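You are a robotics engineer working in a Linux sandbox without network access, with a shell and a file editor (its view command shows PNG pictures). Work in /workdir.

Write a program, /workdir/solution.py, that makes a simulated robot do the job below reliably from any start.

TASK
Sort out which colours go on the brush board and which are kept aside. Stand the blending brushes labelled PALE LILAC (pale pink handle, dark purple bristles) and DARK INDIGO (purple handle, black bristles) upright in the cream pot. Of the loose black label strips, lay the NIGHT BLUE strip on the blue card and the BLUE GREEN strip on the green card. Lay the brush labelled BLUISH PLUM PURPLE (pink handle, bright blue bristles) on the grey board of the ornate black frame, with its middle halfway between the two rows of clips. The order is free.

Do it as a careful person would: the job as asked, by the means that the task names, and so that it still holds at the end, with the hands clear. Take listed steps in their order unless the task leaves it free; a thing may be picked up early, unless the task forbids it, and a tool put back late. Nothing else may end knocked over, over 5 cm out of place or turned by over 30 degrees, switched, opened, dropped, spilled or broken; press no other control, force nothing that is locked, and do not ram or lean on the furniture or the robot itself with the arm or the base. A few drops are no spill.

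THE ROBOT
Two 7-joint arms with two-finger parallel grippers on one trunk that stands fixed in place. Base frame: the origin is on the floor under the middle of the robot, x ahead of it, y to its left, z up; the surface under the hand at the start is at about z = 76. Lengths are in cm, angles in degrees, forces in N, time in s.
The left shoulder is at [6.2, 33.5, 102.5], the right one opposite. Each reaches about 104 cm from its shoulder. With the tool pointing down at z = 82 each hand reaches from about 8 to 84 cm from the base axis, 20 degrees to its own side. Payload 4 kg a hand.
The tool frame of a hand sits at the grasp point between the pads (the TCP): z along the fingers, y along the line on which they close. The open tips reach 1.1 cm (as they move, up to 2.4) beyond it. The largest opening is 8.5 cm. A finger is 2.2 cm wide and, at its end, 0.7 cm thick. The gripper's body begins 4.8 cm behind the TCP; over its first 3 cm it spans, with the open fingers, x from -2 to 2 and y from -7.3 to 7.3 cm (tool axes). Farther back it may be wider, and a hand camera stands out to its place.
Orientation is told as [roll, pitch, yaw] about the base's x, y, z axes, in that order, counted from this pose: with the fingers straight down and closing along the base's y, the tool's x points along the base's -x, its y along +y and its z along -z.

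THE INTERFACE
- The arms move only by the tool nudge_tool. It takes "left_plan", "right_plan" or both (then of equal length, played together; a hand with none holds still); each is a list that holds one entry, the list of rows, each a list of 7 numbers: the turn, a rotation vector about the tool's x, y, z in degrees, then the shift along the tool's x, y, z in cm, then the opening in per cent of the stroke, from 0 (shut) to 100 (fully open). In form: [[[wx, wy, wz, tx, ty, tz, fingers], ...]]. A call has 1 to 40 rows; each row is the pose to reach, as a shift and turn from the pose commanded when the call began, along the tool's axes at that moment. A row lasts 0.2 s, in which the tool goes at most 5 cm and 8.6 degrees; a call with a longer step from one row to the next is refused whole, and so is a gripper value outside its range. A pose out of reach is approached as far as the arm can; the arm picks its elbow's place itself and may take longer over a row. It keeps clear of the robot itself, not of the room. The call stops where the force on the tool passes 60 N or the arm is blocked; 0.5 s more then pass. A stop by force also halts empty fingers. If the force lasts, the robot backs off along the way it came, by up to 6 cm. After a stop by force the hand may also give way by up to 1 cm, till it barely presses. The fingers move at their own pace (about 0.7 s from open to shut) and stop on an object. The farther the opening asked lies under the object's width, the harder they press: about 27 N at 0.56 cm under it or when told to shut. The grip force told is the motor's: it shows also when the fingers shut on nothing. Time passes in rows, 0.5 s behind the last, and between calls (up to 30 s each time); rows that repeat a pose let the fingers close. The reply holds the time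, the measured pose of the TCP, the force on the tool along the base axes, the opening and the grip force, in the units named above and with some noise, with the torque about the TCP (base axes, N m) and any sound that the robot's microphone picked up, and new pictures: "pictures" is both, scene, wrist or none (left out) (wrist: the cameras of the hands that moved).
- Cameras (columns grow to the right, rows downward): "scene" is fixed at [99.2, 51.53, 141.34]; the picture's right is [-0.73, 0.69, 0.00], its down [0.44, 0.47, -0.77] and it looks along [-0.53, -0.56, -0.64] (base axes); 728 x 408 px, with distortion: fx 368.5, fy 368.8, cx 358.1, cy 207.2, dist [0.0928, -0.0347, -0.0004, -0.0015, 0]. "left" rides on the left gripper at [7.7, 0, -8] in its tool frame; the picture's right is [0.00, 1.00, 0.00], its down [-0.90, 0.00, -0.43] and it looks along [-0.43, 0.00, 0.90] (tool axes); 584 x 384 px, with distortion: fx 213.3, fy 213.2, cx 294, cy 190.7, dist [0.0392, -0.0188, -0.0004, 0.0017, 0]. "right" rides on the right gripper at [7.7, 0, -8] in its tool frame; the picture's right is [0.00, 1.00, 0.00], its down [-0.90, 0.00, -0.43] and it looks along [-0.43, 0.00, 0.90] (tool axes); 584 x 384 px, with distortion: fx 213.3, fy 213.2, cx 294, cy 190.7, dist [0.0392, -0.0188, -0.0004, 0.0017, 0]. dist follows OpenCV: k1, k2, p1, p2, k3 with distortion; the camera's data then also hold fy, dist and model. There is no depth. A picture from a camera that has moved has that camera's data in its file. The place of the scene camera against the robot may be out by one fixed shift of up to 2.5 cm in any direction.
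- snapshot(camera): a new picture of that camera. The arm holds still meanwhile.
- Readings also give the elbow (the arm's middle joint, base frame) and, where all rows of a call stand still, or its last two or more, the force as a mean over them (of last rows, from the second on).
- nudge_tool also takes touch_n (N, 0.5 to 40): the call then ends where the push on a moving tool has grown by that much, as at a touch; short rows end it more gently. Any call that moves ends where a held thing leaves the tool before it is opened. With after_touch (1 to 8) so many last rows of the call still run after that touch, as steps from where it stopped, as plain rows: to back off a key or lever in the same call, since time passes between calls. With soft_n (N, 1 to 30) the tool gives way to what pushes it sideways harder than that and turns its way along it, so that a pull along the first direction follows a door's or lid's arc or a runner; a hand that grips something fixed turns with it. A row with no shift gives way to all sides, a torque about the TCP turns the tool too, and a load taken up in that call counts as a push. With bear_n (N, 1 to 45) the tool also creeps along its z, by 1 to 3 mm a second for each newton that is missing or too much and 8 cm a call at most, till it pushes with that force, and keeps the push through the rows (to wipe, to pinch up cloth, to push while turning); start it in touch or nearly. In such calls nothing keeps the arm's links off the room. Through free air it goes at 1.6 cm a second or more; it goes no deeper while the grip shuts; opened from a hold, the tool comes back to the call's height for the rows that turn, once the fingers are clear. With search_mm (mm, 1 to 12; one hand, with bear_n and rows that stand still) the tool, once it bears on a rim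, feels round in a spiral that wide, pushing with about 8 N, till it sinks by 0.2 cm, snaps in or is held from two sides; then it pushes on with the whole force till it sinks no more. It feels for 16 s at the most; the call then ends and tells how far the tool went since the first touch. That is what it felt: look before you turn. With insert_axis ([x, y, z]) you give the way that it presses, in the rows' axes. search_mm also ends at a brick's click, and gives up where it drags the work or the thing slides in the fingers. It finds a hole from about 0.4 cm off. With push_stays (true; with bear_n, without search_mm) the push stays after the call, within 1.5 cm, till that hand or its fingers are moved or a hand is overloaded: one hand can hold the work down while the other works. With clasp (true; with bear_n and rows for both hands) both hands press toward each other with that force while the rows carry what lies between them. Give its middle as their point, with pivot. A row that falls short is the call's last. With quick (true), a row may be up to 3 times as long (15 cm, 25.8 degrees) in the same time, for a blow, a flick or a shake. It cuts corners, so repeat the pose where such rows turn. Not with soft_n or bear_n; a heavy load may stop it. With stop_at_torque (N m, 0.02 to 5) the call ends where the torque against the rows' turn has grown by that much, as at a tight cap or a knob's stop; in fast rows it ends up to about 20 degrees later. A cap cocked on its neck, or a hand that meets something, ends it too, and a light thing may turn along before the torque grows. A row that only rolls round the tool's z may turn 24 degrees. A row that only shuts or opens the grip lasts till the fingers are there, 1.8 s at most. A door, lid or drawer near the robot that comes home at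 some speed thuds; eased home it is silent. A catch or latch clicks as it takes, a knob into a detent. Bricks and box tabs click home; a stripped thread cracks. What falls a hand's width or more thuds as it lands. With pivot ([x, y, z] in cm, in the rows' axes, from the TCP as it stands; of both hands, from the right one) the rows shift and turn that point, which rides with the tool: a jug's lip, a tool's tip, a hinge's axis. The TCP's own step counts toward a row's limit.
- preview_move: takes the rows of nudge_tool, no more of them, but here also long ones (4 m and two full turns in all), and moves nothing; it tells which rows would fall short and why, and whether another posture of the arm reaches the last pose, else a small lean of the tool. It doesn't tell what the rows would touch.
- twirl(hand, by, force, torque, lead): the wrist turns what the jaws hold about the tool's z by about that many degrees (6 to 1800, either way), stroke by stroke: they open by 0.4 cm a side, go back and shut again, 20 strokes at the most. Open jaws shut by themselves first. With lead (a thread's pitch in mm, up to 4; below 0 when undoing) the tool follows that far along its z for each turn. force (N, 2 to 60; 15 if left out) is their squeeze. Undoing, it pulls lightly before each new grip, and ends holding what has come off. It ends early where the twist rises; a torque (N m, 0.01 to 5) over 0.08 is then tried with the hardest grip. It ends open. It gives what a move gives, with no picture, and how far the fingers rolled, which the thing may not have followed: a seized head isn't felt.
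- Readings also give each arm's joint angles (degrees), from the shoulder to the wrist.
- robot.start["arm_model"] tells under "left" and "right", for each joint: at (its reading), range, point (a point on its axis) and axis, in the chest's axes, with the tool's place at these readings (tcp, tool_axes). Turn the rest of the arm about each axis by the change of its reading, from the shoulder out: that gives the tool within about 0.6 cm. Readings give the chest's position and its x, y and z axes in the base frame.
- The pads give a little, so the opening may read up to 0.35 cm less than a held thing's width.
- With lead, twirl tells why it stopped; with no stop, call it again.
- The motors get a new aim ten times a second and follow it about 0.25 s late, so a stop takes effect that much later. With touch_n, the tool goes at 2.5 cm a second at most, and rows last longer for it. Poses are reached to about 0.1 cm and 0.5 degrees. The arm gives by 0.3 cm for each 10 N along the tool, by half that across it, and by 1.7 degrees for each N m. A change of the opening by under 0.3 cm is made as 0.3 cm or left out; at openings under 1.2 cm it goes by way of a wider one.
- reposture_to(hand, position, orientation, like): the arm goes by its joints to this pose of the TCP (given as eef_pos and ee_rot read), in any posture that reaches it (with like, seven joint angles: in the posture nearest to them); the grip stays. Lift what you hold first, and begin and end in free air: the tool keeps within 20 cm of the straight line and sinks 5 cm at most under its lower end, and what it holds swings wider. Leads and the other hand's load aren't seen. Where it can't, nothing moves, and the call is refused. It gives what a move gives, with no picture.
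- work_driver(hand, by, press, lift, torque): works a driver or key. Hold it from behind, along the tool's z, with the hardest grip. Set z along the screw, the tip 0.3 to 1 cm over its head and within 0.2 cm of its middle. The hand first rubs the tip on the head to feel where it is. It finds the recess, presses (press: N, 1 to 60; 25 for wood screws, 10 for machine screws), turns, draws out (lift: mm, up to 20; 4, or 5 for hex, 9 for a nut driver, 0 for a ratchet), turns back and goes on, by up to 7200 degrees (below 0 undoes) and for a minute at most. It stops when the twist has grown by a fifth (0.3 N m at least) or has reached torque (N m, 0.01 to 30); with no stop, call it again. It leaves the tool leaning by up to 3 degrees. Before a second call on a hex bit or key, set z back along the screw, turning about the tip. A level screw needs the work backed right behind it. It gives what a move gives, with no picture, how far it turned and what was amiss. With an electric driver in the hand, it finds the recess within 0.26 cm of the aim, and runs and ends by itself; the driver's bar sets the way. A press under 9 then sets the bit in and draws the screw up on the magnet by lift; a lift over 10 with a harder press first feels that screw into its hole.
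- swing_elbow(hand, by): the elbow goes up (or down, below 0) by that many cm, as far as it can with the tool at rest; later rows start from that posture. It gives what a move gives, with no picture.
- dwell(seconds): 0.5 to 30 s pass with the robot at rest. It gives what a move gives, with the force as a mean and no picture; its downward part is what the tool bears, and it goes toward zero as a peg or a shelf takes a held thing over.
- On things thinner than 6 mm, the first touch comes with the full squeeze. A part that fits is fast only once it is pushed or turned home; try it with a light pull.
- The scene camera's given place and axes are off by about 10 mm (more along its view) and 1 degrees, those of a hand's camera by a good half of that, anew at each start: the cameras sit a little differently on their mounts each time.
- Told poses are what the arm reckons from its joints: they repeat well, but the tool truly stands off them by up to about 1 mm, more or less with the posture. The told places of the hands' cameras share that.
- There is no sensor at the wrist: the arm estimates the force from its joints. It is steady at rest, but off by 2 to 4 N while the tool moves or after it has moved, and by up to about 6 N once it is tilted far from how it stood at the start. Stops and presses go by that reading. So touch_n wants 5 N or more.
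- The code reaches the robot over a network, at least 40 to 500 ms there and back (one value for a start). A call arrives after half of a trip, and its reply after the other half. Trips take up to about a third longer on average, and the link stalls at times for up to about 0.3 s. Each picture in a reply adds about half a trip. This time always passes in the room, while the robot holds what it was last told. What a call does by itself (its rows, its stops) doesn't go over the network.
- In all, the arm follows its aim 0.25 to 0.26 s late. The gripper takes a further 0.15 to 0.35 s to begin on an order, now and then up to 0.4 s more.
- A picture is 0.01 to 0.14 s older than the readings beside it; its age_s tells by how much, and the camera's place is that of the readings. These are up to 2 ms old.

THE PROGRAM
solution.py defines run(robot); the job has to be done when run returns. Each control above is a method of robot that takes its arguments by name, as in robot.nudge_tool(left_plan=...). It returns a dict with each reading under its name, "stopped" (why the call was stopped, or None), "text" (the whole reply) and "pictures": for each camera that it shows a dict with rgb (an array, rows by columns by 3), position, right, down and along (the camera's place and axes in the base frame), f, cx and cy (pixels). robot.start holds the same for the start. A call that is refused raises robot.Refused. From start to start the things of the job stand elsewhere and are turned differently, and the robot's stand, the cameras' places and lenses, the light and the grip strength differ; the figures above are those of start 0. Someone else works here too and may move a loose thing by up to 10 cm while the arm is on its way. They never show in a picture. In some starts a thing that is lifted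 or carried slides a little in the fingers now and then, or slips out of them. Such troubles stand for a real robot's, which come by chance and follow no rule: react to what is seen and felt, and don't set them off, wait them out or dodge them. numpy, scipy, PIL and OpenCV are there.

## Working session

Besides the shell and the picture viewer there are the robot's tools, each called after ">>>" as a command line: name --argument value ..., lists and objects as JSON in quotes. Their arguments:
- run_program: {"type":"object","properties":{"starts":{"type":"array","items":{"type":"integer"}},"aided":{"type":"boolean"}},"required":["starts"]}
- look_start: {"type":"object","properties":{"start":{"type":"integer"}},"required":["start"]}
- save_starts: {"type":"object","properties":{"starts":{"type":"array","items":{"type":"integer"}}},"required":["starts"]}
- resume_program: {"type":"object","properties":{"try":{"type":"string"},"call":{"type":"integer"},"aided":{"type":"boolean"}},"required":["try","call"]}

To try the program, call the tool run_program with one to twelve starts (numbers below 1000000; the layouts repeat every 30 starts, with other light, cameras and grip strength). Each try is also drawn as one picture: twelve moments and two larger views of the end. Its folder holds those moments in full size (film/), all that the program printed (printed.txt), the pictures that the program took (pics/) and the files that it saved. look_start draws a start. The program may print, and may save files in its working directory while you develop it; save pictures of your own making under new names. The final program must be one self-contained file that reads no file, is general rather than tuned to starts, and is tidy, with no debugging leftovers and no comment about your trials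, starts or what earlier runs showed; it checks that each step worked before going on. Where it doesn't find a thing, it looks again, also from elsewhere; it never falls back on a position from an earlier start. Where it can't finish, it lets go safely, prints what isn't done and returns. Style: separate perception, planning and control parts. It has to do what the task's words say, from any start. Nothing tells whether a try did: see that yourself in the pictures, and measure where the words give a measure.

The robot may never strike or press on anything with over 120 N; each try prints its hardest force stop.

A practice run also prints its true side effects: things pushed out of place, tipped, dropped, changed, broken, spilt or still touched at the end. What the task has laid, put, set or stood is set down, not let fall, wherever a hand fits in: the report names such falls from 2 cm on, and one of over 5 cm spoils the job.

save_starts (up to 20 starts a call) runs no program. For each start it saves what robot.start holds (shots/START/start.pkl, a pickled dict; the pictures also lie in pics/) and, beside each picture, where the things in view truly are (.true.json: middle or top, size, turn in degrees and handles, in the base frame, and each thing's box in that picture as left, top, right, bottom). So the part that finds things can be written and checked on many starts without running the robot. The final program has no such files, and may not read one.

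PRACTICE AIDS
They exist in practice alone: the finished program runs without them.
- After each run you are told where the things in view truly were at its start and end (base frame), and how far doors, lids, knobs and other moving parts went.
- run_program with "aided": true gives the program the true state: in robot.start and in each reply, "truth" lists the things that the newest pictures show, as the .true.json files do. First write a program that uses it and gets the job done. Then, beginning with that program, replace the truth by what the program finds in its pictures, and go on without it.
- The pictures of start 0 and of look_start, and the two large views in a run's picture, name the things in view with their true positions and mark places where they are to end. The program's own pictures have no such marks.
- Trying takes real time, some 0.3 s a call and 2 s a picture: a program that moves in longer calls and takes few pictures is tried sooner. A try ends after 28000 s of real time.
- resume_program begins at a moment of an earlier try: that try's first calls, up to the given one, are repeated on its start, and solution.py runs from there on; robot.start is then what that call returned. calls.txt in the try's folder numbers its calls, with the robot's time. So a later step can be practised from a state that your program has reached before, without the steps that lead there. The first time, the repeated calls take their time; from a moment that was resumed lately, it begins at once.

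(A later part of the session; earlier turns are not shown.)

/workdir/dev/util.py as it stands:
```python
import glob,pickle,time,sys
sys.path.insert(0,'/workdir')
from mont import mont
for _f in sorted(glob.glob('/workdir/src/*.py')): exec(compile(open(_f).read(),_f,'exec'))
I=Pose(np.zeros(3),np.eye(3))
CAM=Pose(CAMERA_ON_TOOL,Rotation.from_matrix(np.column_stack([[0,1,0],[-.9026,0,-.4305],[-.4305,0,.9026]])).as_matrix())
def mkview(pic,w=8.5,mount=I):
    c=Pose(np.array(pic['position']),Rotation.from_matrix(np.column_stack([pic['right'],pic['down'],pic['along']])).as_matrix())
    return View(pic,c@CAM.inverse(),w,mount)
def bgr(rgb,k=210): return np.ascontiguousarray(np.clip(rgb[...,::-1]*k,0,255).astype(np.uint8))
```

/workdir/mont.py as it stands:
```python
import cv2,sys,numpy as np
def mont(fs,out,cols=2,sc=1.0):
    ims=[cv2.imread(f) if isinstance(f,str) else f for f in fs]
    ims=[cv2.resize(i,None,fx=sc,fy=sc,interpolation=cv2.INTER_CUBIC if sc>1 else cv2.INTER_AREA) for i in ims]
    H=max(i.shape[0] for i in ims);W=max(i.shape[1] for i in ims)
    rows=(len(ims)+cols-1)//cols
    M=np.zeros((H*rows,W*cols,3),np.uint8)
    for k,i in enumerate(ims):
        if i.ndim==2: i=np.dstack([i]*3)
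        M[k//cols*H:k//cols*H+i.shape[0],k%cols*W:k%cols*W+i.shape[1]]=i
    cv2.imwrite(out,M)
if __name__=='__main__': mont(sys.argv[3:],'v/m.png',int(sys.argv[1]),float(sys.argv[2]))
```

>>> run_program --starts '[1,4,5]' --aided true

```text
start 1: the program crashed; ended at 61 s after 36 calls; force stops 0; side effects: none; picture: runs/010_start1/film.png
truly, at the start (base frame, cm): blending brush middle [67.5, 2.1, 77.2], turned 9.0 degrees; brush pot middle [38.2, 18.3, 81.0], turned 136.0 degrees; blending brush middle [67.2, -12.9, 77.2], turned 4.0 degrees; label strip middle [70.8, -28.6, 76.1], its own corners [[71.3, -25.3, 76.3], [69.5, -31.6, 76.3], [70.3, -31.9, 76.3], [72.1, -25.6, 76.3]], 100% lying open; blank card middle [41.0, -2.0, 76.0], turned -90.0 degrees; label strip middle [66.2, -25.6, 76.1], its own corners [[64.1, -22.5, 76.1], [67.5, -29.2, 76.1], [68.3, -28.7, 76.1], [64.9, -22.1, 76.1]], 100% lying open; blank card middle [43.3, -13.8, 76.0], turned 99.0 degrees; blending brush middle [67.6, -7.3, 77.2], turned 1.0 degrees; board middle top [84.5, 24.0, 76.9], turned -90.0 degrees; label strip middle [54.2, -23.7, 76.0], its own corners [[54.5, -20.0, 76.1], [53.0, -27.2, 76.1], [53.9, -27.4, 76.1], [55.4, -20.2, 76.1]], 100% lying open; label strip middle [56.0, -10.0, 76.0], its own corners [[54.7, -6.5, 76.1], [56.5, -13.8, 76.1], [57.3, -13.5, 76.1], [55.5, -6.3, 76.1]], 100% lying open; label strip middle [57.4, -25.2, 76.1], its own corners [[56.5, -21.8, 76.2], [57.4, -28.7, 76.2], [58.3, -28.6, 76.2], [57.4, -21.7, 76.2]], 100% lying open; label strip middle [60.2, -24.1, 76.1], its own corners [[60.3, -20.6, 76.2], [59.2, -27.5, 76.3], [60.1, -27.6, 76.3], [61.2, -20.7, 76.2]], 100% lying open; loose clip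 tongue middle [60.7, -36.7, 77.1], turned to -0.0 degrees (shut 0.0, open 28.0); loose clip tongue middle [58.0, -39.8, 77.1], turned to -0.0 degrees (shut 0.0, open 28.0); adhesive clip middle [60.7, -36.8, 76.5], turned -78.0 degrees
truly, at the end (base frame, cm): blending brush middle [67.5, 2.1, 77.2], turned 9.0 degrees; brush pot middle [38.2, 18.3, 81.0], turned 136.0 degrees; blending brush middle [67.2, -12.9, 77.2], turned 4.0 degrees; label strip middle [70.8, -28.6, 76.1], its own corners [[71.3, -25.3, 76.3], [69.5, -31.6, 76.3], [70.3, -31.9, 76.3], [72.1, -25.6, 76.3]], 100% lying open; blank card middle [41.0, -2.0, 76.0], turned -90.0 degrees; label strip middle [66.2, -25.6, 76.1], its own corners [[64.1, -22.5, 76.1], [67.5, -29.2, 76.1], [68.3, -28.7, 76.1], [64.9, -22.1, 76.1]], 100% lying open; blank card middle [43.3, -13.8, 76.0], turned 99.0 degrees; blending brush middle [67.6, -7.3, 77.2], turned 1.0 degrees; board middle top [84.5, 24.0, 76.9], turned -90.0 degrees; next key middle [73.3, -42.8, 80.2], slid to -0.0 (shut 0.0, open 0.3); loose clip tongue middle [60.7, -36.7, 77.1], turned to -0.0 degrees (shut 0.0, open 28.0); adhesive clip middle [60.7, -36.8, 76.5], turned -78.0 degrees; label strip middle [60.2, -24.1, 76.1], its own corners [[60.3, -20.6, 76.2], [59.2, -27.5, 76.3], [60.1, -27.6, 76.3], [61.2, -20.7, 76.2]], 100% lying open; print key middle [73.3, -46.5, 80.2], slid to -0.0 (shut 0.0, open 0.3); loose clip tongue middle [61.1, -40.1, 77.1], turned to -0.0 degrees (shut 0.0, open 28.0); adhesive clip middle [61.2, -40.1, 76.5], turned 5.0 degrees
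truly, parts that move: loose clip tongue turns from 0 (shut) to 28 (open) degrees: -0 at the start, -0 to -0 on the way, -0 at the end; loose clip tongue turns from 0 (shut) to 28 (open) degrees: -0 at the start, -0 to -0 on the way, -0 at the end; third lower clip tongue turns from 0 (shut) to 28 (open) degrees: -0 at the start, -0 to -0 on the way, -0 at the end; fourth lower clip tongue turns from 0 (shut) to 28 (open) degrees: -0 at the start, -0 to -0 on the way, -0 at the end; fifth lower clip tongue turns from 0 (shut) to 28 (open) degrees: -0 at the start, -0 to -0 on the way, -0 at the end; second lower clip tongue turns from 0 (shut) to 28 (open) degrees: -0 at the start, -0 to -0 on the way, -0 at the end; sixth lower clip tongue turns from 0 (shut) to 28 (open) degrees: -0 at the start, -0 to -0 on the way, -0 at the end; first lower clip tongue turns from 0 (shut) to 28 (open) degrees: -0 at the start, -0 to -0 on the way, -0 at the end
every row is in reach
Traceback (most recent call last):
  File "solution.py", line 512, in run
    h.travel(look_pose(np.array(t['centre'])+[2,0,0],15,170,10)); snap('right')
    ~~~~~~~~^^^^^^^^^^^^^^^^^^^^^^^^^^^^^^^^^^^^^^^^^^^^^^^^^^^^
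  File "solution.py", line 487, in travel
    self.move_exactly(goal)
    ~~~~~~~~~~~~~~~~~^^^^^^
  File "solution.py", line 441, in move_exactly
    self.move(*waypoints, pace=pace, settle=1)
    ~~~~~~~~~^^^^^^^^^^^^^^^^^^^^^^^^^^^^^^^^^
  File "solution.py", line 435, in move
    stopped = self._follow(waypoints, pace, settle)
  File "solution.py", line 430, in _follow
    raise Trouble(f"the {self.side} arm fell short")
<run_path>.Trouble: the right arm fell short

start 4: the program crashed; ended at 68 s after 37 calls; force stops 0; side effects: none; picture: runs/010_start4/film.png
truly, at the start (base frame, cm): blending brush middle [62.5, -2.9, 77.2], turned 9.0 degrees; brush pot middle [27.7, 25.8, 81.0], turned -179.0 degrees; blending brush middle [62.2, -17.9, 77.2], turned 4.0 degrees; label strip middle [65.8, -33.6, 76.1], its own corners [[66.3, -30.3, 76.3], [64.5, -36.6, 76.3], [65.3, -36.9, 76.3], [67.1, -30.6, 76.3]], 100% lying open; blank card middle [37.4, 4.6, 76.0], turned -126.0 degrees; label strip middle [61.2, -30.6, 76.1], its own corners [[59.1, -27.5, 76.1], [62.5, -34.2, 76.1], [63.3, -33.7, 76.1], [59.9, -27.1, 76.1]], 100% lying open; blank card middle [37.5, -22.9, 76.0], turned 131.0 degrees; blending brush middle [62.6, -12.3, 77.2], turned 1.0 degrees; board middle top [79.5, 19.0, 76.9], turned -90.0 degrees; label strip middle [49.2, -28.7, 76.0], its own corners [[49.5, -25.0, 76.1], [48.0, -32.2, 76.1], [48.9, -32.4, 76.1], [50.4, -25.2, 76.1]], 100% lying open; label strip middle [51.0, -15.0, 76.0], its own corners [[49.7, -11.5, 76.1], [51.5, -18.8, 76.1], [52.3, -18.5, 76.1], [50.5, -11.3, 76.1]], 100% lying open; label strip middle [52.4, -30.2, 76.1], its own corners [[51.5, -26.8, 76.2], [52.4, -33.7, 76.2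], [53.3, -33.6, 76.2], [52.4, -26.7, 76.2]], 100% lying open; label strip middle [55.2, -29.1, 76.1], its own corners [[55.3, -25.6, 76.2], [54.2, -32.5, 76.3], [55.1, -32.6, 76.3], [56.2, -25.7, 76.2]], 100% lying open; blending brush middle [62.9, -15.3, 77.2], turned 5.0 degrees; loose clip tongue middle [55.7, -41.7, 77.1], turned to -0.0 degrees (shut 0.0, open 28.0); blending brush middle [64.4, -20.3, 77.2], turned 7.0 degrees
truly, at the end (base frame, cm): blending brush middle [62.5, -2.9, 77.2], turned 9.0 degrees; brush pot middle [27.7, 25.8, 81.0], turned -179.0 degrees; blending brush middle [62.2, -17.9, 77.2], turned 4.0 degrees; label strip middle [65.8, -33.6, 76.1], its own corners [[66.3, -30.3, 76.3], [64.5, -36.6, 76.3], [65.3, -36.9, 76.3], [67.1, -30.6, 76.3]], 100% lying open; blank card middle [37.4, 4.6, 76.0], turned -126.0 degrees; label strip middle [61.2, -30.6, 76.1], its own corners [[59.1, -27.5, 76.1], [62.5, -34.2, 76.1], [63.3, -33.7, 76.1], [59.9, -27.1, 76.1]], 100% lying open; blank card middle [37.5, -22.9, 76.0], turned 131.0 degrees; blending brush middle [62.6, -12.3, 77.2], turned 1.0 degrees; board middle top [79.5, 19.0, 76.9], turned -90.0 degrees; next key middle [68.3, -47.8, 80.2], slid to -0.0 (shut 0.0, open 0.3); label tape cassette middle [75.8, -49.0, 78.4], turned -90.0 degrees; blending brush middle [64.4, -20.3, 77.2], turned 7.0 degrees; label printer lid middle [76.1, -51.5, 80.3], turned to -0.0 degrees (shut 0.0, open 110.0); label printer middle [73.0, -51.4, 78.0], turned -90.0 degrees; label strip middle [55.2, -29.1, 76.1], its own corners [[55.3, -25.6, 76.2], [54.2, -32.5, 76.3], [55.1, -32.6, 76.3], [56.2, -25.7, 76.2]], 100% lying open; backing paper middle [76.5, -14.7, 77.0], turned -49.0 degrees
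truly, parts that move: loose clip tongue turns from 0 (shut) to 28 (open) degrees: -0 at the start, -0 to -0 on the way, -0 at the end; sixth lower clip tongue turns from 0 (shut) to 28 (open) degrees: -0 at the start, -0 to -0 on the way, -0 at the end; fifth lower clip tongue turns from 0 (shut) to 28 (open) degrees: -0 at the start, -0 to -0 on the way, -0 at the end; fourth lower clip tongue turns from 0 (shut) to 28 (open) degrees: -0 at the start, -0 to -0 on the way, -0 at the end; loose clip tongue turns from 0 (shut) to 28 (open) degrees: -0 at the start, -0 to -0 on the way, -0 at the end; loose clip tongue turns from 0 (shut) to 28 (open) degrees: -0 at the start, -0 to -0 on the way, -0 at the end; second lower clip tongue turns from 0 (shut) to 28 (open) degrees: -0 at the start, -0 to -0 on the way, -0 at the end; third lower clip tongue turns from 0 (shut) to 28 (open) degrees: -0 at the start, -0 to -0 on the way, -0 at the end
every row is in reach
Traceback (most recent call last):
  File "solution.py", line 512, in run
    h.travel(look_pose(np.array(t['centre'])+[2,0,0],15,170,10)); snap('right')
    ~~~~~~~~^^^^^^^^^^^^^^^^^^^^^^^^^^^^^^^^^^^^^^^^^^^^^^^^^^^^
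  File "solution.py", line 487, in travel
    self.move_exactly(goal)
    ~~~~~~~~~~~~~~~~~^^^^^^
  File "solution.py", line 447, in move_exactly
    self.move(waypoints[-1], pace=1.0, settle=1)
    ~~~~~~~~~^^^^^^^^^^^^^^^^^^^^^^^^^^^^^^^^^^^
  File "solution.py", line 435, in move
    stopped = self._follow(waypoints, pace, settle)
  File "solution.py", line 430, in _follow
    raise Trouble(f"the {self.side} arm fell short")
<run_path>.Trouble: the right arm fell short

start 5: the program crashed; ended at 67 s after 36 calls; force stops 0; side effects: none; picture: runs/010_start5/film.png
truly, at the start (base frame, cm): blending brush middle [62.5, 7.1, 77.2], turned 9.0 degrees; brush pot middle [27.8, 28.3, 81.0], turned -63.0 degrees; blending brush middle [62.2, -7.9, 77.2], turned 4.0 degrees; label strip middle [65.8, -23.6, 76.1], its own corners [[66.3, -20.3, 76.3], [64.5, -26.6, 76.3], [65.3, -26.9, 76.3], [67.1, -20.6, 76.3]], 100% lying open; blank card middle [30.2, 8.8, 76.0], turned 30.0 degrees; label strip middle [61.2, -20.6, 76.1], its own corners [[59.1, -17.5, 76.1], [62.5, -24.2, 76.1], [63.3, -23.7, 76.1], [59.9, -17.1, 76.1]], 100% lying open; blank card middle [35.5, -21.5, 76.0], turned -157.0 degrees; blending brush middle [62.6, -2.3, 77.2], turned 1.0 degrees; board middle top [79.5, 29.0, 76.9], turned -90.0 degrees; label strip middle [49.2, -18.7, 76.0], its own corners [[49.5, -15.0, 76.1], [48.0, -22.2, 76.1], [48.9, -22.4, 76.1], [50.4, -15.2, 76.1]], 100% lying open; label strip middle [52.4, -20.2, 76.1], its own corners [[51.5, -16.8, 76.2], [52.4, -23.7, 76.2], [53.3, -23.6, 76.2], [52.4, -16.7, 76.2]], 100% lying open; label strip middle [55.2, -19.1, 76.1], its own corners [[55.3, -15.6, 76.2], [54.2, -22.5, 76.3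], [55.1, -22.6, 76.3], [56.2, -15.7, 76.2]], 100% lying open; label strip middle [51.0, -5.0, 76.0], its own corners [[49.7, -1.5, 76.1], [51.5, -8.8, 76.1], [52.3, -8.5, 76.1], [50.5, -1.3, 76.1]], 100% lying open; loose clip tongue middle [55.7, -31.7, 77.1], turned to -0.0 degrees (shut 0.0, open 28.0); loose clip tongue middle [53.0, -34.8, 77.1], turned to -0.0 degrees (shut 0.0, open 28.0); adhesive clip middle [55.7, -31.8, 76.5], turned -78.0 degrees
truly, at the end (base frame, cm): blending brush middle [62.5, 7.1, 77.2], turned 9.0 degrees; brush pot middle [27.8, 28.3, 81.0], turned -63.0 degrees; blending brush middle [62.2, -7.9, 77.2], turned 4.0 degrees; label strip middle [65.8, -23.6, 76.1], its own corners [[66.3, -20.3, 76.3], [64.5, -26.6, 76.3], [65.3, -26.9, 76.3], [67.1, -20.6, 76.3]], 100% lying open; blank card middle [30.2, 8.8, 76.0], turned 30.0 degrees; label strip middle [61.2, -20.6, 76.1], its own corners [[59.1, -17.5, 76.1], [62.5, -24.2, 76.1], [63.3, -23.7, 76.1], [59.9, -17.1, 76.1]], 100% lying open; blank card middle [35.5, -21.5, 76.0], turned -157.0 degrees; blending brush middle [62.6, -2.3, 77.2], turned 1.0 degrees; board middle top [79.5, 29.0, 76.9], turned -90.0 degrees; next key middle [68.3, -37.8, 80.2], slid to -0.0 (shut 0.0, open 0.3); label tape cassette middle [75.8, -39.0, 78.4], turned -90.0 degrees; label printer lid middle [76.1, -41.5, 80.3], turned to -0.0 degrees (shut 0.0, open 110.0); blending brush middle [64.4, -10.3, 77.2], turned 7.0 degrees; label printer middle [73.0, -41.4, 78.0], turned -90.0 degrees; print key middle [68.3, -41.5, 80.2], slid to -0.0 (shut 0.0, open 0.3); adhesive clip middle [55.7, -31.8, 76.5], turned -78.0 degrees
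truly, parts that move: loose clip tongue turns from 0 (shut) to 28 (open) degrees: -0 at the start, -0 to -0 on the way, -0 at the end; loose clip tongue turns from 0 (shut) to 28 (open) degrees: -0 at the start, -0 to -0 on the way, -0 at the end; sixth lower clip tongue turns from 0 (shut) to 28 (open) degrees: -0 at the start, -0 to -0 on the way, -0 at the end; fifth lower clip tongue turns from 0 (shut) to 28 (open) degrees: -0 at the start, -0 to -0 on the way, -0 at the end; fourth lower clip tongue turns from 0 (shut) to 28 (open) degrees: -0 at the start, -0 to -0 on the way, -0 at the end; third lower clip tongue turns from 0 (shut) to 28 (open) degrees: -0 at the start, -0 to -0 on the way, -0 at the end; second lower clip tongue turns from 0 (shut) to 28 (open) degrees: -0 at the start, -0 to -0 on the way, -0 at the end; first lower clip tongue turns from 0 (shut) to 28 (open) degrees: -0 at the start, -0 to -0 on the way, -0 at the end
every row is in reach
Traceback (most recent call last):
  File "solution.py", line 512, in run
    h.travel(look_pose(np.array(t['centre'])+[2,0,0],15,170,10)); snap('right')
    ~~~~~~~~^^^^^^^^^^^^^^^^^^^^^^^^^^^^^^^^^^^^^^^^^^^^^^^^^^^^
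  File "solution.py", line 487, in travel
    self.move_exactly(goal)
    ~~~~~~~~~~~~~~~~~^^^^^^
  File "solution.py", line 441, in move_exactly
    self.move(*waypoints, pace=pace, settle=1)
    ~~~~~~~~~^^^^^^^^^^^^^^^^^^^^^^^^^^^^^^^^^
  File "solution.py", line 435, in move
    stopped = self._follow(waypoints, pace, settle)
  File "solution.py", line 430, in _follow
    raise Trouble(f"the {self.side} arm fell short")
<run_path>.Trouble: the right arm fell short
```

```bash
cd /workdir; cat > dev/logwrap.py <<'E'


import pickle as _pk
class _Log:
    def __init__(s, robot):
        s._r = robot; s.start = robot.start; s.Refused = robot.Refused
        s._f = open('log.pkl', 'wb'); _pk.dump(('start', {}, robot.start), s._f)
    def __getattr__(s, name):
        def call(**kw):
            try: rep = getattr(s._r, name)(**kw)
            except s.Refused as e:
                _pk.dump((name, kw, {'refused': str(e)}), s._f); raise
            _pk.dump((name, kw, rep), s._f); s._f.flush()
            return rep
        return call
_run = run
def run(robot):
    _run(_Log(robot))
E
cat >> dev/util.py <<'E'
def load(d):
    out=[]
    with open(d+'/log.pkl','rb') as f:
        while True:
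            try: out.append(pickle.load(f))
            except Exception: return out
E
cat > dev/lg.py <<'E'
import pickle,sys,numpy as np
L=[]
with open(sys.argv[1]+'/log.pkl','rb') as f:
    while True:
        try: L.append(pickle.load(f))
        except Exception: break
a=int(sys.argv[2]) if len(sys.argv)>2 else 0; b=int(sys.argv[3]) if len(sys.argv)>3 else None
for i,(n,kw,r) in list(enumerate(L))[a:b]:
    s=kw.get('hand') or kw.get('camera') or ('left' if 'left_plan' in kw else 'right')
    if 'refused' in r: print(i,n,'REFUSED',r['refused'])
    elif n=='preview_move': print(i,'preview',r['text'][:200])
    elif n=='snapshot': print(i,'snap',s)
    else:
        ex=[l for l in r['text'].split('\n') if not l.startswith(('left_','right_','chest','time')) and 'allow' not in l]
        print(i,n[:5],s[0],r['time'],r[s+'_eef_pos'],np.round(r[s+'_ee_rot']).astype(int),'F',r[s+'_wrist_force'][2],'w',r[s+'_gripper_width'],np.round(r[s+'_joint angles']).astype(int),' '.join(ex)[:170].replace('the force on the tool changed by as much as was asked; the commanded pose now lies on the row\'s line, as far along as the tool got','TOUCH'))
E
cat src/*.py dev/e5.py dev/logwrap.py > solution.py
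```

```text
(no output)
```

>>> run_program --starts '[1]' --aided true

```text
start 1: the program crashed; ended at 61 s after 36 calls; force stops 0; side effects: none; picture: runs/011_start1/film.png
truly, at the start (base frame, cm): blending brush middle [67.5, 2.1, 77.2], turned 9.0 degrees; brush pot middle [38.2, 18.3, 81.0], turned 136.0 degrees; blending brush middle [67.2, -12.9, 77.2], turned 4.0 degrees; label strip middle [70.8, -28.6, 76.1], its own corners [[71.3, -25.3, 76.3], [69.5, -31.6, 76.3], [70.3, -31.9, 76.3], [72.1, -25.6, 76.3]], 100% lying open; blank card middle [41.0, -2.0, 76.0], turned -90.0 degrees; label strip middle [66.2, -25.6, 76.1], its own corners [[64.1, -22.5, 76.1], [67.5, -29.2, 76.1], [68.3, -28.7, 76.1], [64.9, -22.1, 76.1]], 100% lying open; blank card middle [43.3, -13.8, 76.0], turned 99.0 degrees; blending brush middle [67.6, -7.3, 77.2], turned 1.0 degrees; board middle top [84.5, 24.0, 76.9], turned -90.0 degrees; label strip middle [54.2, -23.7, 76.0], its own corners [[54.5, -20.0, 76.1], [53.0, -27.2, 76.1], [53.9, -27.4, 76.1], [55.4, -20.2, 76.1]], 100% lying open; label strip middle [56.0, -10.0, 76.0], its own corners [[54.7, -6.5, 76.1], [56.5, -13.8, 76.1], [57.3, -13.5, 76.1], [55.5, -6.3, 76.1]], 100% lying open; label strip middle [57.4, -25.2, 76.1], its own corners [[56.5, -21.8, 76.2], [57.4, -28.7, 76.2], [58.3, -28.6, 76.2], [57.4, -21.7, 76.2]], 100% lying open; label strip middle [60.2, -24.1, 76.1], its own corners [[60.3, -20.6, 76.2], [59.2, -27.5, 76.3], [60.1, -27.6, 76.3], [61.2, -20.7, 76.2]], 100% lying open; loose clip tongue middle [60.7, -36.7, 77.1], turned to -0.0 degrees (shut 0.0, open 28.0); loose clip tongue middle [58.0, -39.8, 77.1], turned to -0.0 degrees (shut 0.0, open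 28.0); adhesive clip middle [60.7, -36.8, 76.5], turned -78.0 degrees
truly, at the end (base frame, cm): blending brush middle [67.5, 2.1, 77.2], turned 9.0 degrees; brush pot middle [38.2, 18.3, 81.0], turned 136.0 degrees; blending brush middle [67.2, -12.9, 77.2], turned 4.0 degrees; label strip middle [70.8, -28.6, 76.1], its own corners [[71.3, -25.3, 76.3], [69.5, -31.6, 76.3], [70.3, -31.9, 76.3], [72.1, -25.6, 76.3]], 100% lying open; blank card middle [41.0, -2.0, 76.0], turned -90.0 degrees; label strip middle [66.2, -25.6, 76.1], its own corners [[64.1, -22.5, 76.1], [67.5, -29.2, 76.1], [68.3, -28.7, 76.1], [64.9, -22.1, 76.1]], 100% lying open; blank card middle [43.3, -13.8, 76.0], turned 99.0 degrees; blending brush middle [67.6, -7.3, 77.2], turned 1.0 degrees; board middle top [84.5, 24.0, 76.9], turned -90.0 degrees; next key middle [73.3, -42.8, 80.2], slid to -0.0 (shut 0.0, open 0.3); loose clip tongue middle [60.7, -36.7, 77.1], turned to -0.0 degrees (shut 0.0, open 28.0); adhesive clip middle [60.7, -36.8, 76.5], turned -78.0 degrees; label strip middle [60.2, -24.1, 76.1], its own corners [[60.3, -20.6, 76.2], [59.2, -27.5, 76.3], [60.1, -27.6, 76.3], [61.2, -20.7, 76.2]], 100% lying open; print key middle [73.3, -46.5, 80.2], slid to -0.0 (shut 0.0, open 0.3); loose clip tongue middle [61.1, -40.1, 77.1], turned to -0.0 degrees (shut 0.0, open 28.0); adhesive clip middle [61.2, -40.1, 76.5], turned 5.0 degrees
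truly, parts that move: loose clip tongue turns from 0 (shut) to 28 (open) degrees: -0 at the start, -0 to -0 on the way, -0 at the end; loose clip tongue turns from 0 (shut) to 28 (open) degrees: -0 at the start, -0 to -0 on the way, -0 at the end; third lower clip tongue turns from 0 (shut) to 28 (open) degrees: -0 at the start, -0 to -0 on the way, -0 at the end; fourth lower clip tongue turns from 0 (shut) to 28 (open) degrees: -0 at the start, -0 to -0 on the way, -0 at the end; fifth lower clip tongue turns from 0 (shut) to 28 (open) degrees: -0 at the start, -0 to -0 on the way, -0 at the end; second lower clip tongue turns from 0 (shut) to 28 (open) degrees: -0 at the start, -0 to -0 on the way, -0 at the end; sixth lower clip tongue turns from 0 (shut) to 28 (open) degrees: -0 at the start, -0 to -0 on the way, -0 at the end; loose clip tongue turns from 0 (shut) to 28 (open) degrees: -0 at the start, -0 to -0 on the way, -0 at the end
every row is in reach
Traceback (most recent call last):
  File "solution.py", line 546, in run
    _run(_Log(robot))
    ~~~~^^^^^^^^^^^^^
  File "solution.py", line 512, in run
    h.travel(look_pose(np.array(t['centre'])+[2,0,0],15,170,10)); snap('right')
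    ~~~~~~~~^^^^^^^^^^^^^^^^^^^^^^^^^^^^^^^^^^^^^^^^^^^^^^^^^^^^
  File "solution.py", line 487, in travel
    self.move_exactly(goal)
    ~~~~~~~~~~~~~~~~~^^^^^^
  File "solution.py", line 441, in move_exactly
    self.move(*waypoints, pace=pace, settle=1)
    ~~~~~~~~~^^^^^^^^^^^^^^^^^^^^^^^^^^^^^^^^^
  File "solution.py", line 435, in move
    stopped = self._follow(waypoints, pace, settle)
  File "solution.py", line 430, in _follow
    raise Trouble(f"the {self.side} arm fell short")
<run_path>.Trouble: the right arm fell short
```

```bash
cd /workdir; python3 dev/lg.py runs/011_start1
```

```text
0 start r 0.0 [42.02, -18.82, 107.92] [0 0 0] F 0.0 w 8.53 [-22  19 -60  87  16  83 142] 
1 preview every row is in reach
2 preview every row is in reach
3 nudge r 4.5 [29.99, -66.0, 107.96] [   0    0 -120] F -0.9 w 8.53 [-71  15 -22  84   5  82 109] 
4 preview every row is in reach
5 nudge l 6.5 [46.67, 23.29, 105.99] [ 0 18 15] F 0.6 w 8.53 [ -4  29 -20  70   1  98 149] 
6 snap left
7 preview every row is in reach
8 nudge l 10.0 [55.99, 19.0, 95.4] [ 0  5 90] F 0.7 w 8.53 [11 32 -2 80 -4 67 78] 
9 snap left
10 preview every row is in reach
11 nudge l 14.0 [57.86, 18.03, 101.7] [  0  22 180] F -0.2 w 8.53 [ 35  20  20  93  -1  47 -16] 
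12 snap left
13 preview every row is in reach
14 nudge l 17.3 [52.48, 7.76, 93.88] [   0   20 -110] F 0.2 w 8.53 [ 62  44  43  75  -8  73 -94] 
15 snap left
16 preview every row is in reach
17 nudge l 21.0 [75.86, 24.0, 92.46] [  0  25 180] F -1.7 w 8.53 [13 43  8 71 -3 41 -6] 
18 snap left
19 nudge l 22.3 [75.91, 24.0, 99.96] [  0  25 180] F 0.3 w 8.53 [13 40  8 64 -2 52 -6] 
20 repos l 28.6 [30.0, 66.0, 107.96] [  0   0 120] F -0.6 w 8.53 [-82  17 -38  84  10  83 104] 
21 nudge l 29.5 [30.01, 65.99, 107.99] [  0   0 120] F 0.0 w 8.53 [-82  17 -38  84  10  83 104] 
22 preview every row is in reach
23 nudge r 33.5 [46.68, -23.23, 106.01] [  0  18 -15] F 1.3 w 8.53 [-19  36 -52  69  15 100 136] 
24 snap right
25 preview every row is in reach
26 nudge r 37.1 [56.01, -18.95, 95.38] [  0   5 -90] F 0.6 w 8.53 [ -4  35 -29  80  13  67  65] 
27 snap right
28 preview every row is in reach
29 nudge r 41.0 [57.88, -18.0, 101.76] [   0   22 -180] F 1.2 w 8.53 [ 16  19  -5  93  12  48 -27] 
30 snap right
31 preview every row is in reach
32 nudge r 44.4 [52.47, -7.74, 93.81] [  0  20 110] F 0.3 w 8.53 [  48   40   16   74   10   73 -108] 
33 snap right
34 nudge r 45.5 [52.41, -7.77, 100.08] [  0  20 110] F 0.5 w 8.53 [  48   36   16   68   10   82 -106] 
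35 repos r 59.8 [66.99, -30.04, 99.99] [  0  10 -10] F -1.4 w 8.53 [ -2  58 -18  23  12 110 164] 
36 nudge r 61.0 [70.7, -29.91, 94.2] [  0  10 -10] F 1.2 w 8.53 [  2  72 -16   1  13 116 167] right hand out of reach, approached as far as the arm can: row 3 (row 3: joint 4, 6 at its end (1 is at the shoulder); short by 2.5 cm and 0.0 degrees)
```

```bash
cd /workdir; ls; ls src dev runs; wc -l src/*; cat src/a_head.py src/b_geom.py src/c_view.py
```

```text
dev
mont.py
pics
runs
shots
show.sh
solution.py
src
start0
tt.py
v
dev:
base.py
e1.py
e2.py
e3.py
e4.py
e5.py
kin_test.py
lg.py
logwrap.py
t1.py
t2.py
util.py

runs:
003_start0
004_start0
005_start0
006_start0
007_start0
008_start0
009_start2
010_start1
010_start4
010_start5
011_start1

src:
a_head.py
b_geom.py
c_view.py
g_kin.py
m_control.py
   15 src/a_head.py
   96 src/b_geom.py
  155 src/c_view.py
   81 src/g_kin.py
  142 src/m_control.py
  489 total
"""Sort blending brushes and label strips with a two-armed robot.

Parts: geometry, perception (pictures to things), planning (things to poses),
control (poses to robot calls) and the job, which ties them together.
Lengths are in cm and angles in degrees, in the base frame unless said otherwise.
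"""
import itertools
import warnings
from dataclasses import dataclass, field

import cv2
import numpy as np
from scipy import ndimage, optimize
from scipy.spatial.transform import Rotation

# ======================================================================
# Geometry
# ======================================================================

TABLE_Z = 76.0
WORK_AREA = ((14.0, -62.0), (104.0, 62.0))
UP = np.array([0.0, 0.0, 1.0])
TOOL_DOWN = np.diag([-1.0, 1.0, -1.0])
FULL_OPENING = 8.5
FINGER_WIDTH = 2.2
FINGER_THICKNESS = 0.7


def unit(v):
    return np.asarray(v, float) / np.linalg.norm(v, axis=-1, keepdims=True)


def turn(axis, degrees):
    return cv2.Rodrigues(np.asarray(axis, float) * np.radians(degrees))[0]


def heading(degrees):
    return np.array([np.cos(np.radians(degrees)), np.sin(np.radians(degrees)), 0.0])


def bearing(v):
    return float(np.degrees(np.arctan2(v[1], v[0])))


def wrap(degrees):
    return (degrees + 180.0) % 360.0 - 180.0


def at_height(point, z):
    return np.array([point[0], point[1], z], float)


def ground_distance(a, b):
    return float(np.hypot(a[0] - b[0], a[1] - b[1]))


def tool_axes(facing, pitch=0.0):
    """Fingers down, the camera towards `facing`, the fingers pitched that way too."""
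    return turn(UP, facing - 180.0) @ turn([0, 1, 0], pitch) @ TOOL_DOWN


def tip_reach(opening):
    """How far the fingertips, which swing on links, stand beyond the TCP."""
    return float(np.sqrt(5.7 ** 2 - ((opening - 1.2) / 2) ** 2) - 3.3)


@dataclass(eq=False)
class Pose:
    p: np.ndarray
    R: np.ndarray

    def __matmul__(self, other):
        return Pose(self.p + self.R @ other.p, self.R @ other.R)

    def inverse(self):
        return Pose(-self.R.T @ self.p, self.R.T)

    def to_base(self, points):
        return np.asarray(points, float) @ self.R.T + self.p

    def to_local(self, points):
        return (np.asarray(points, float) - self.p) @ self.R

    def shifted(self, by):
        return Pose(self.p + by, self.R)

    def raised(self, by):
        return self.shifted(by * UP)

    def backed(self, by):
        return self.shifted(-by * self.R[:, 2])

    def at_height(self, z):
        return Pose(at_height(self.p, z), self.R)

    def turn_to(self, other):
        return Rotation.from_matrix(self.R.T @ other.R).as_rotvec(degrees=True)

    def gap_to(self, other):
        return np.linalg.norm(other.p - self.p), np.linalg.norm(self.turn_to(other))

    def towards(self, other, share):
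        step = Rotation.from_rotvec(share * self.turn_to(other), degrees=True).as_matrix()
        return Pose(self.p + share * (other.p - self.p), self.R @ step)


def pose_with(local_point, at, axes):
    """The tool pose with these axes that brings a point riding with the tool to `at`."""
    return Pose(np.asarray(at, float) - axes @ np.asarray(local_point, float), axes)


# ======================================================================
# Perception: cameras
# ======================================================================

CAMERA_ON_TOOL = np.array([7.7, 0.0, -8.0])


def disc(radius):
    size = 2 * int(round(radius)) + 1
    return cv2.getStructuringElement(cv2.MORPH_ELLIPSE, (size, size))


def ramp(values, zero, one):
    return np.clip((values - zero) / (one - zero), 0.0, 1.0)


class View:
    """One picture of a hand camera; its colours are scaled so that the table is white."""

    def __init__(self, picture, tool, opening, mount):
        axes = np.column_stack([picture["right"], picture["down"], picture["along"]])
        self.told = Pose(np.array(picture["position"], float), Rotation.from_matrix(axes).as_matrix())
        self.camera = self.told @ mount
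        self.tool, self.opening = tool, opening
        self.focal = np.array([picture["f"], picture.get("fy", picture["f"])])
        self.middle = np.array([picture["cx"], picture["cy"]])
        self.dist = np.array(picture.get("dist", np.zeros(5)), float)
        rgb = np.asarray(picture["rgb"], np.float32)
        self.clear = self._clear_of_gripper(rgb.shape[:2])
        pixels = rgb[self.clear > 0]
        pale = pixels[np.ptp(pixels, axis=1) <= 0.25 * pixels.max(axis=1)]
        pale = pale if len(pale) else pixels
        bright = pale[pale[:, 0] >= np.percentile(pale[:, 0], 50)]
        unclipped = bright[bright.max(axis=1) <= max(250, np.percentile(bright.max(axis=1), 20))]
        self.rgb = rgb / np.maximum(np.median(unclipped, axis=0), 1.0)

    def _clear_of_gripper(self, shape):
        inner, tip = self.opening / 2, tip_reach(self.opening)
        parts = [[(-1.5, 1.5), (inner - 0.5, inner + 1.3), (tip - 4.5, tip + 0.4)],
                 [(-1.6, 1.6), (inner - 0.5, inner + 2.0), (tip - 5.5, tip - 1.8)],
                 [(-2.3, 2.1), (inner - 1.5, 8.0), (-7.0, tip - 4.7)]]
        clear = np.ones(shape, np.float32)
        for part, side in itertools.product(parts, (1, -1)):
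            corners = np.array(list(itertools.product(*part))) * [1, side, 1]
            outline = self.project(self.tool.to_base(corners), clip=False)
            cv2.fillConvexPoly(clear, cv2.convexHull(outline.astype(np.int32)), 0.0)
        clear[int(0.85 * shape[0]):] = 0.0
        return clear

    def project(self, points, clip=True):
        local = self.camera.to_local(points)
        depth = np.maximum(local[..., 2], 1e-3)
        x, y = local[..., 0] / depth, local[..., 1] / depth
        k1, k2, p1, p2, k3 = self.dist
        beyond = x * x + y * y > 2.9
        r2 = np.minimum(x * x + y * y, 2.9)
        radial = 1 + r2 * (k1 + r2 * (k2 + r2 * k3))
        bent = np.stack([x * radial + 2 * p1 * x * y + p2 * (r2 + 2 * x * x),
                         y * radial + p1 * (r2 + 2 * y * y) + 2 * p2 * x * y], axis=-1)
        pixels = bent * self.focal + self.middle
        return np.where(beyond[..., None] & clip, -100.0, pixels)

    def rays(self, pixels):
        bent = (np.reshape(pixels, (-1, 1, 2)) - self.middle) / self.focal
        until = (cv2.TERM_CRITERIA_COUNT, 30, 0)
        flat = cv2.undistortPointsIter(bent, np.eye(3), self.dist, None, None, until)[:, 0]
        return unit(np.c_[flat, np.ones(len(flat))] @ self.camera.R.T)

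    def sample(self, points):
        """Colours at an array of points (two leading axes), and which of them are seen."""
        pixels = self.project(points).astype(np.float32)
        colours = cv2.remap(self.rgb, pixels, None, cv2.INTER_LINEAR, borderMode=cv2.BORDER_REPLICATE)
        return colours, cv2.remap(self.clear, pixels, None, cv2.INTER_LINEAR) > 0.99

    def sees(self, points):
        return bool(self.sample(np.reshape(points, (1, -1, 3)))[1].all())


class TopView:
    """A view redrawn on a level plane: columns run along x, rows along y."""

    def __init__(self, view, z, step, area=WORK_AREA):
        self.origin, self.z, self.step = np.array(area[0], float), z, step
        x, y = np.meshgrid(*(np.arange(low, high, step) for low, high in zip(*area)))
        self.points = np.stack([x, y, np.full_like(x, z)], axis=-1)
        self.rgb, self.seen = view.sample(self.points)
        self.grey = self.rgb.mean(axis=2)

    def to_base(self, cells):
        flat = self.origin + np.asarray(cells, float) * self.step
        return np.concatenate([flat, np.full(flat.shape[:-1] + (1,), self.z)], axis=-1)

    def blobs(self, mask, least_area):
        """The cells (column, row) of each patch of the mask that is seen all round."""
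        labels, _ = ndimage.label(mask & self.seen)
        edge = ndimage.binary_dilation(~self.seen, iterations=2, border_value=1)
        cut = set(np.unique(labels[edge]))
        for label, box in enumerate(ndimage.find_objects(labels), 1):
            rows, columns = np.nonzero(labels[box] == label)
            if label not in cut and len(rows) * self.step ** 2 >= least_area:
                yield np.c_[columns + box[1].start, rows + box[0].start]


def area_round(point, radius):
    return np.asarray(point[:2]) - radius, np.asarray(point[:2]) + radius


def matched_pixels(first, second, step=0.12, patch=10, search=22):
    """Pixels of the same corners in two views."""
    tops = [TopView(view, TABLE_Z + 0.5, step) for view in (first, second)]
    greys = [cv2.GaussianBlur(top.grey, (0, 0), 0.8) for top in tops]
    usable = ndimage.minimum_filter(tops[0].seen & tops[1].seen, 2 * patch + 9)
    wide = patch + search
    usable &= np.pad(np.ones(np.array(usable.shape) - 2 * wide, bool), wide)
    corners = cv2.goodFeaturesToTrack(greys[0], 150, 0.03, 8, mask=usable.astype(np.uint8), blockSize=7)
    pairs = []
    for x, y in ([] if corners is None else corners[:, 0].astype(int)):
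        likeness = cv2.matchTemplate(greys[1][y - wide:y + wide + 1, x - wide:x + wide + 1],
                                     greys[0][y - patch:y + patch + 1, x - patch:x + patch + 1],
                                     cv2.TM_CCOEFF_NORMED)
        _, peak, _, (u, v) = cv2.minMaxLoc(likeness)
        if peak > 0.88 and 0 < u < 2 * search and 0 < v < 2 * search:
            fine = [(c - a) / (2 * max(2 * b - a - c, 1e-6))
                    for a, b, c in (likeness[v, u - 1:u + 2], likeness[v - 1:v + 2, u])]
            there = np.array([x + u - search, y + v - search]) + fine
            pairs.append([first.project(tops[0].to_base((x, y))), second.project(tops[1].to_base(there))])
    return np.reshape(pairs, (-1, 2, 2))


def fit_mount(views):
    """The camera's true pose against its told one: rays to one corner have to meet."""
    bundles = []
    for first, second in itertools.combinations(views, 2):
        if np.linalg.norm(first.told.p - second.told.p) > 4.0:
            pairs = matched_pixels(first, second)
            if len(pairs):
                bundles.append([(view.told, view.rays(pairs[:, k]) @ view.camera.R)
                                for k, view in enumerate((first, second))])

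    def mount_of(x):
        return Pose(x[:3], Rotation.from_rotvec(x[3:], degrees=True).as_matrix())

    def misses(x):
        mount, found = mount_of(x), [0.02 * x]
        for (told_a, rays_a), (told_b, rays_b) in bundles:
            a, b = told_a @ mount, told_b @ mount
            found.append(unit(np.cross(rays_a @ a.R.T, rays_b @ b.R.T)) @ (a.p - b.p))
        return np.concatenate(found)

    x = np.zeros(6)
    for scale in (0.3, 0.04):
        x = optimize.least_squares(misses, x, loss="cauchy", f_scale=scale).x
    return mount_of(x), int(np.sum(np.abs(misses(x)[6:]) < 0.06))
```

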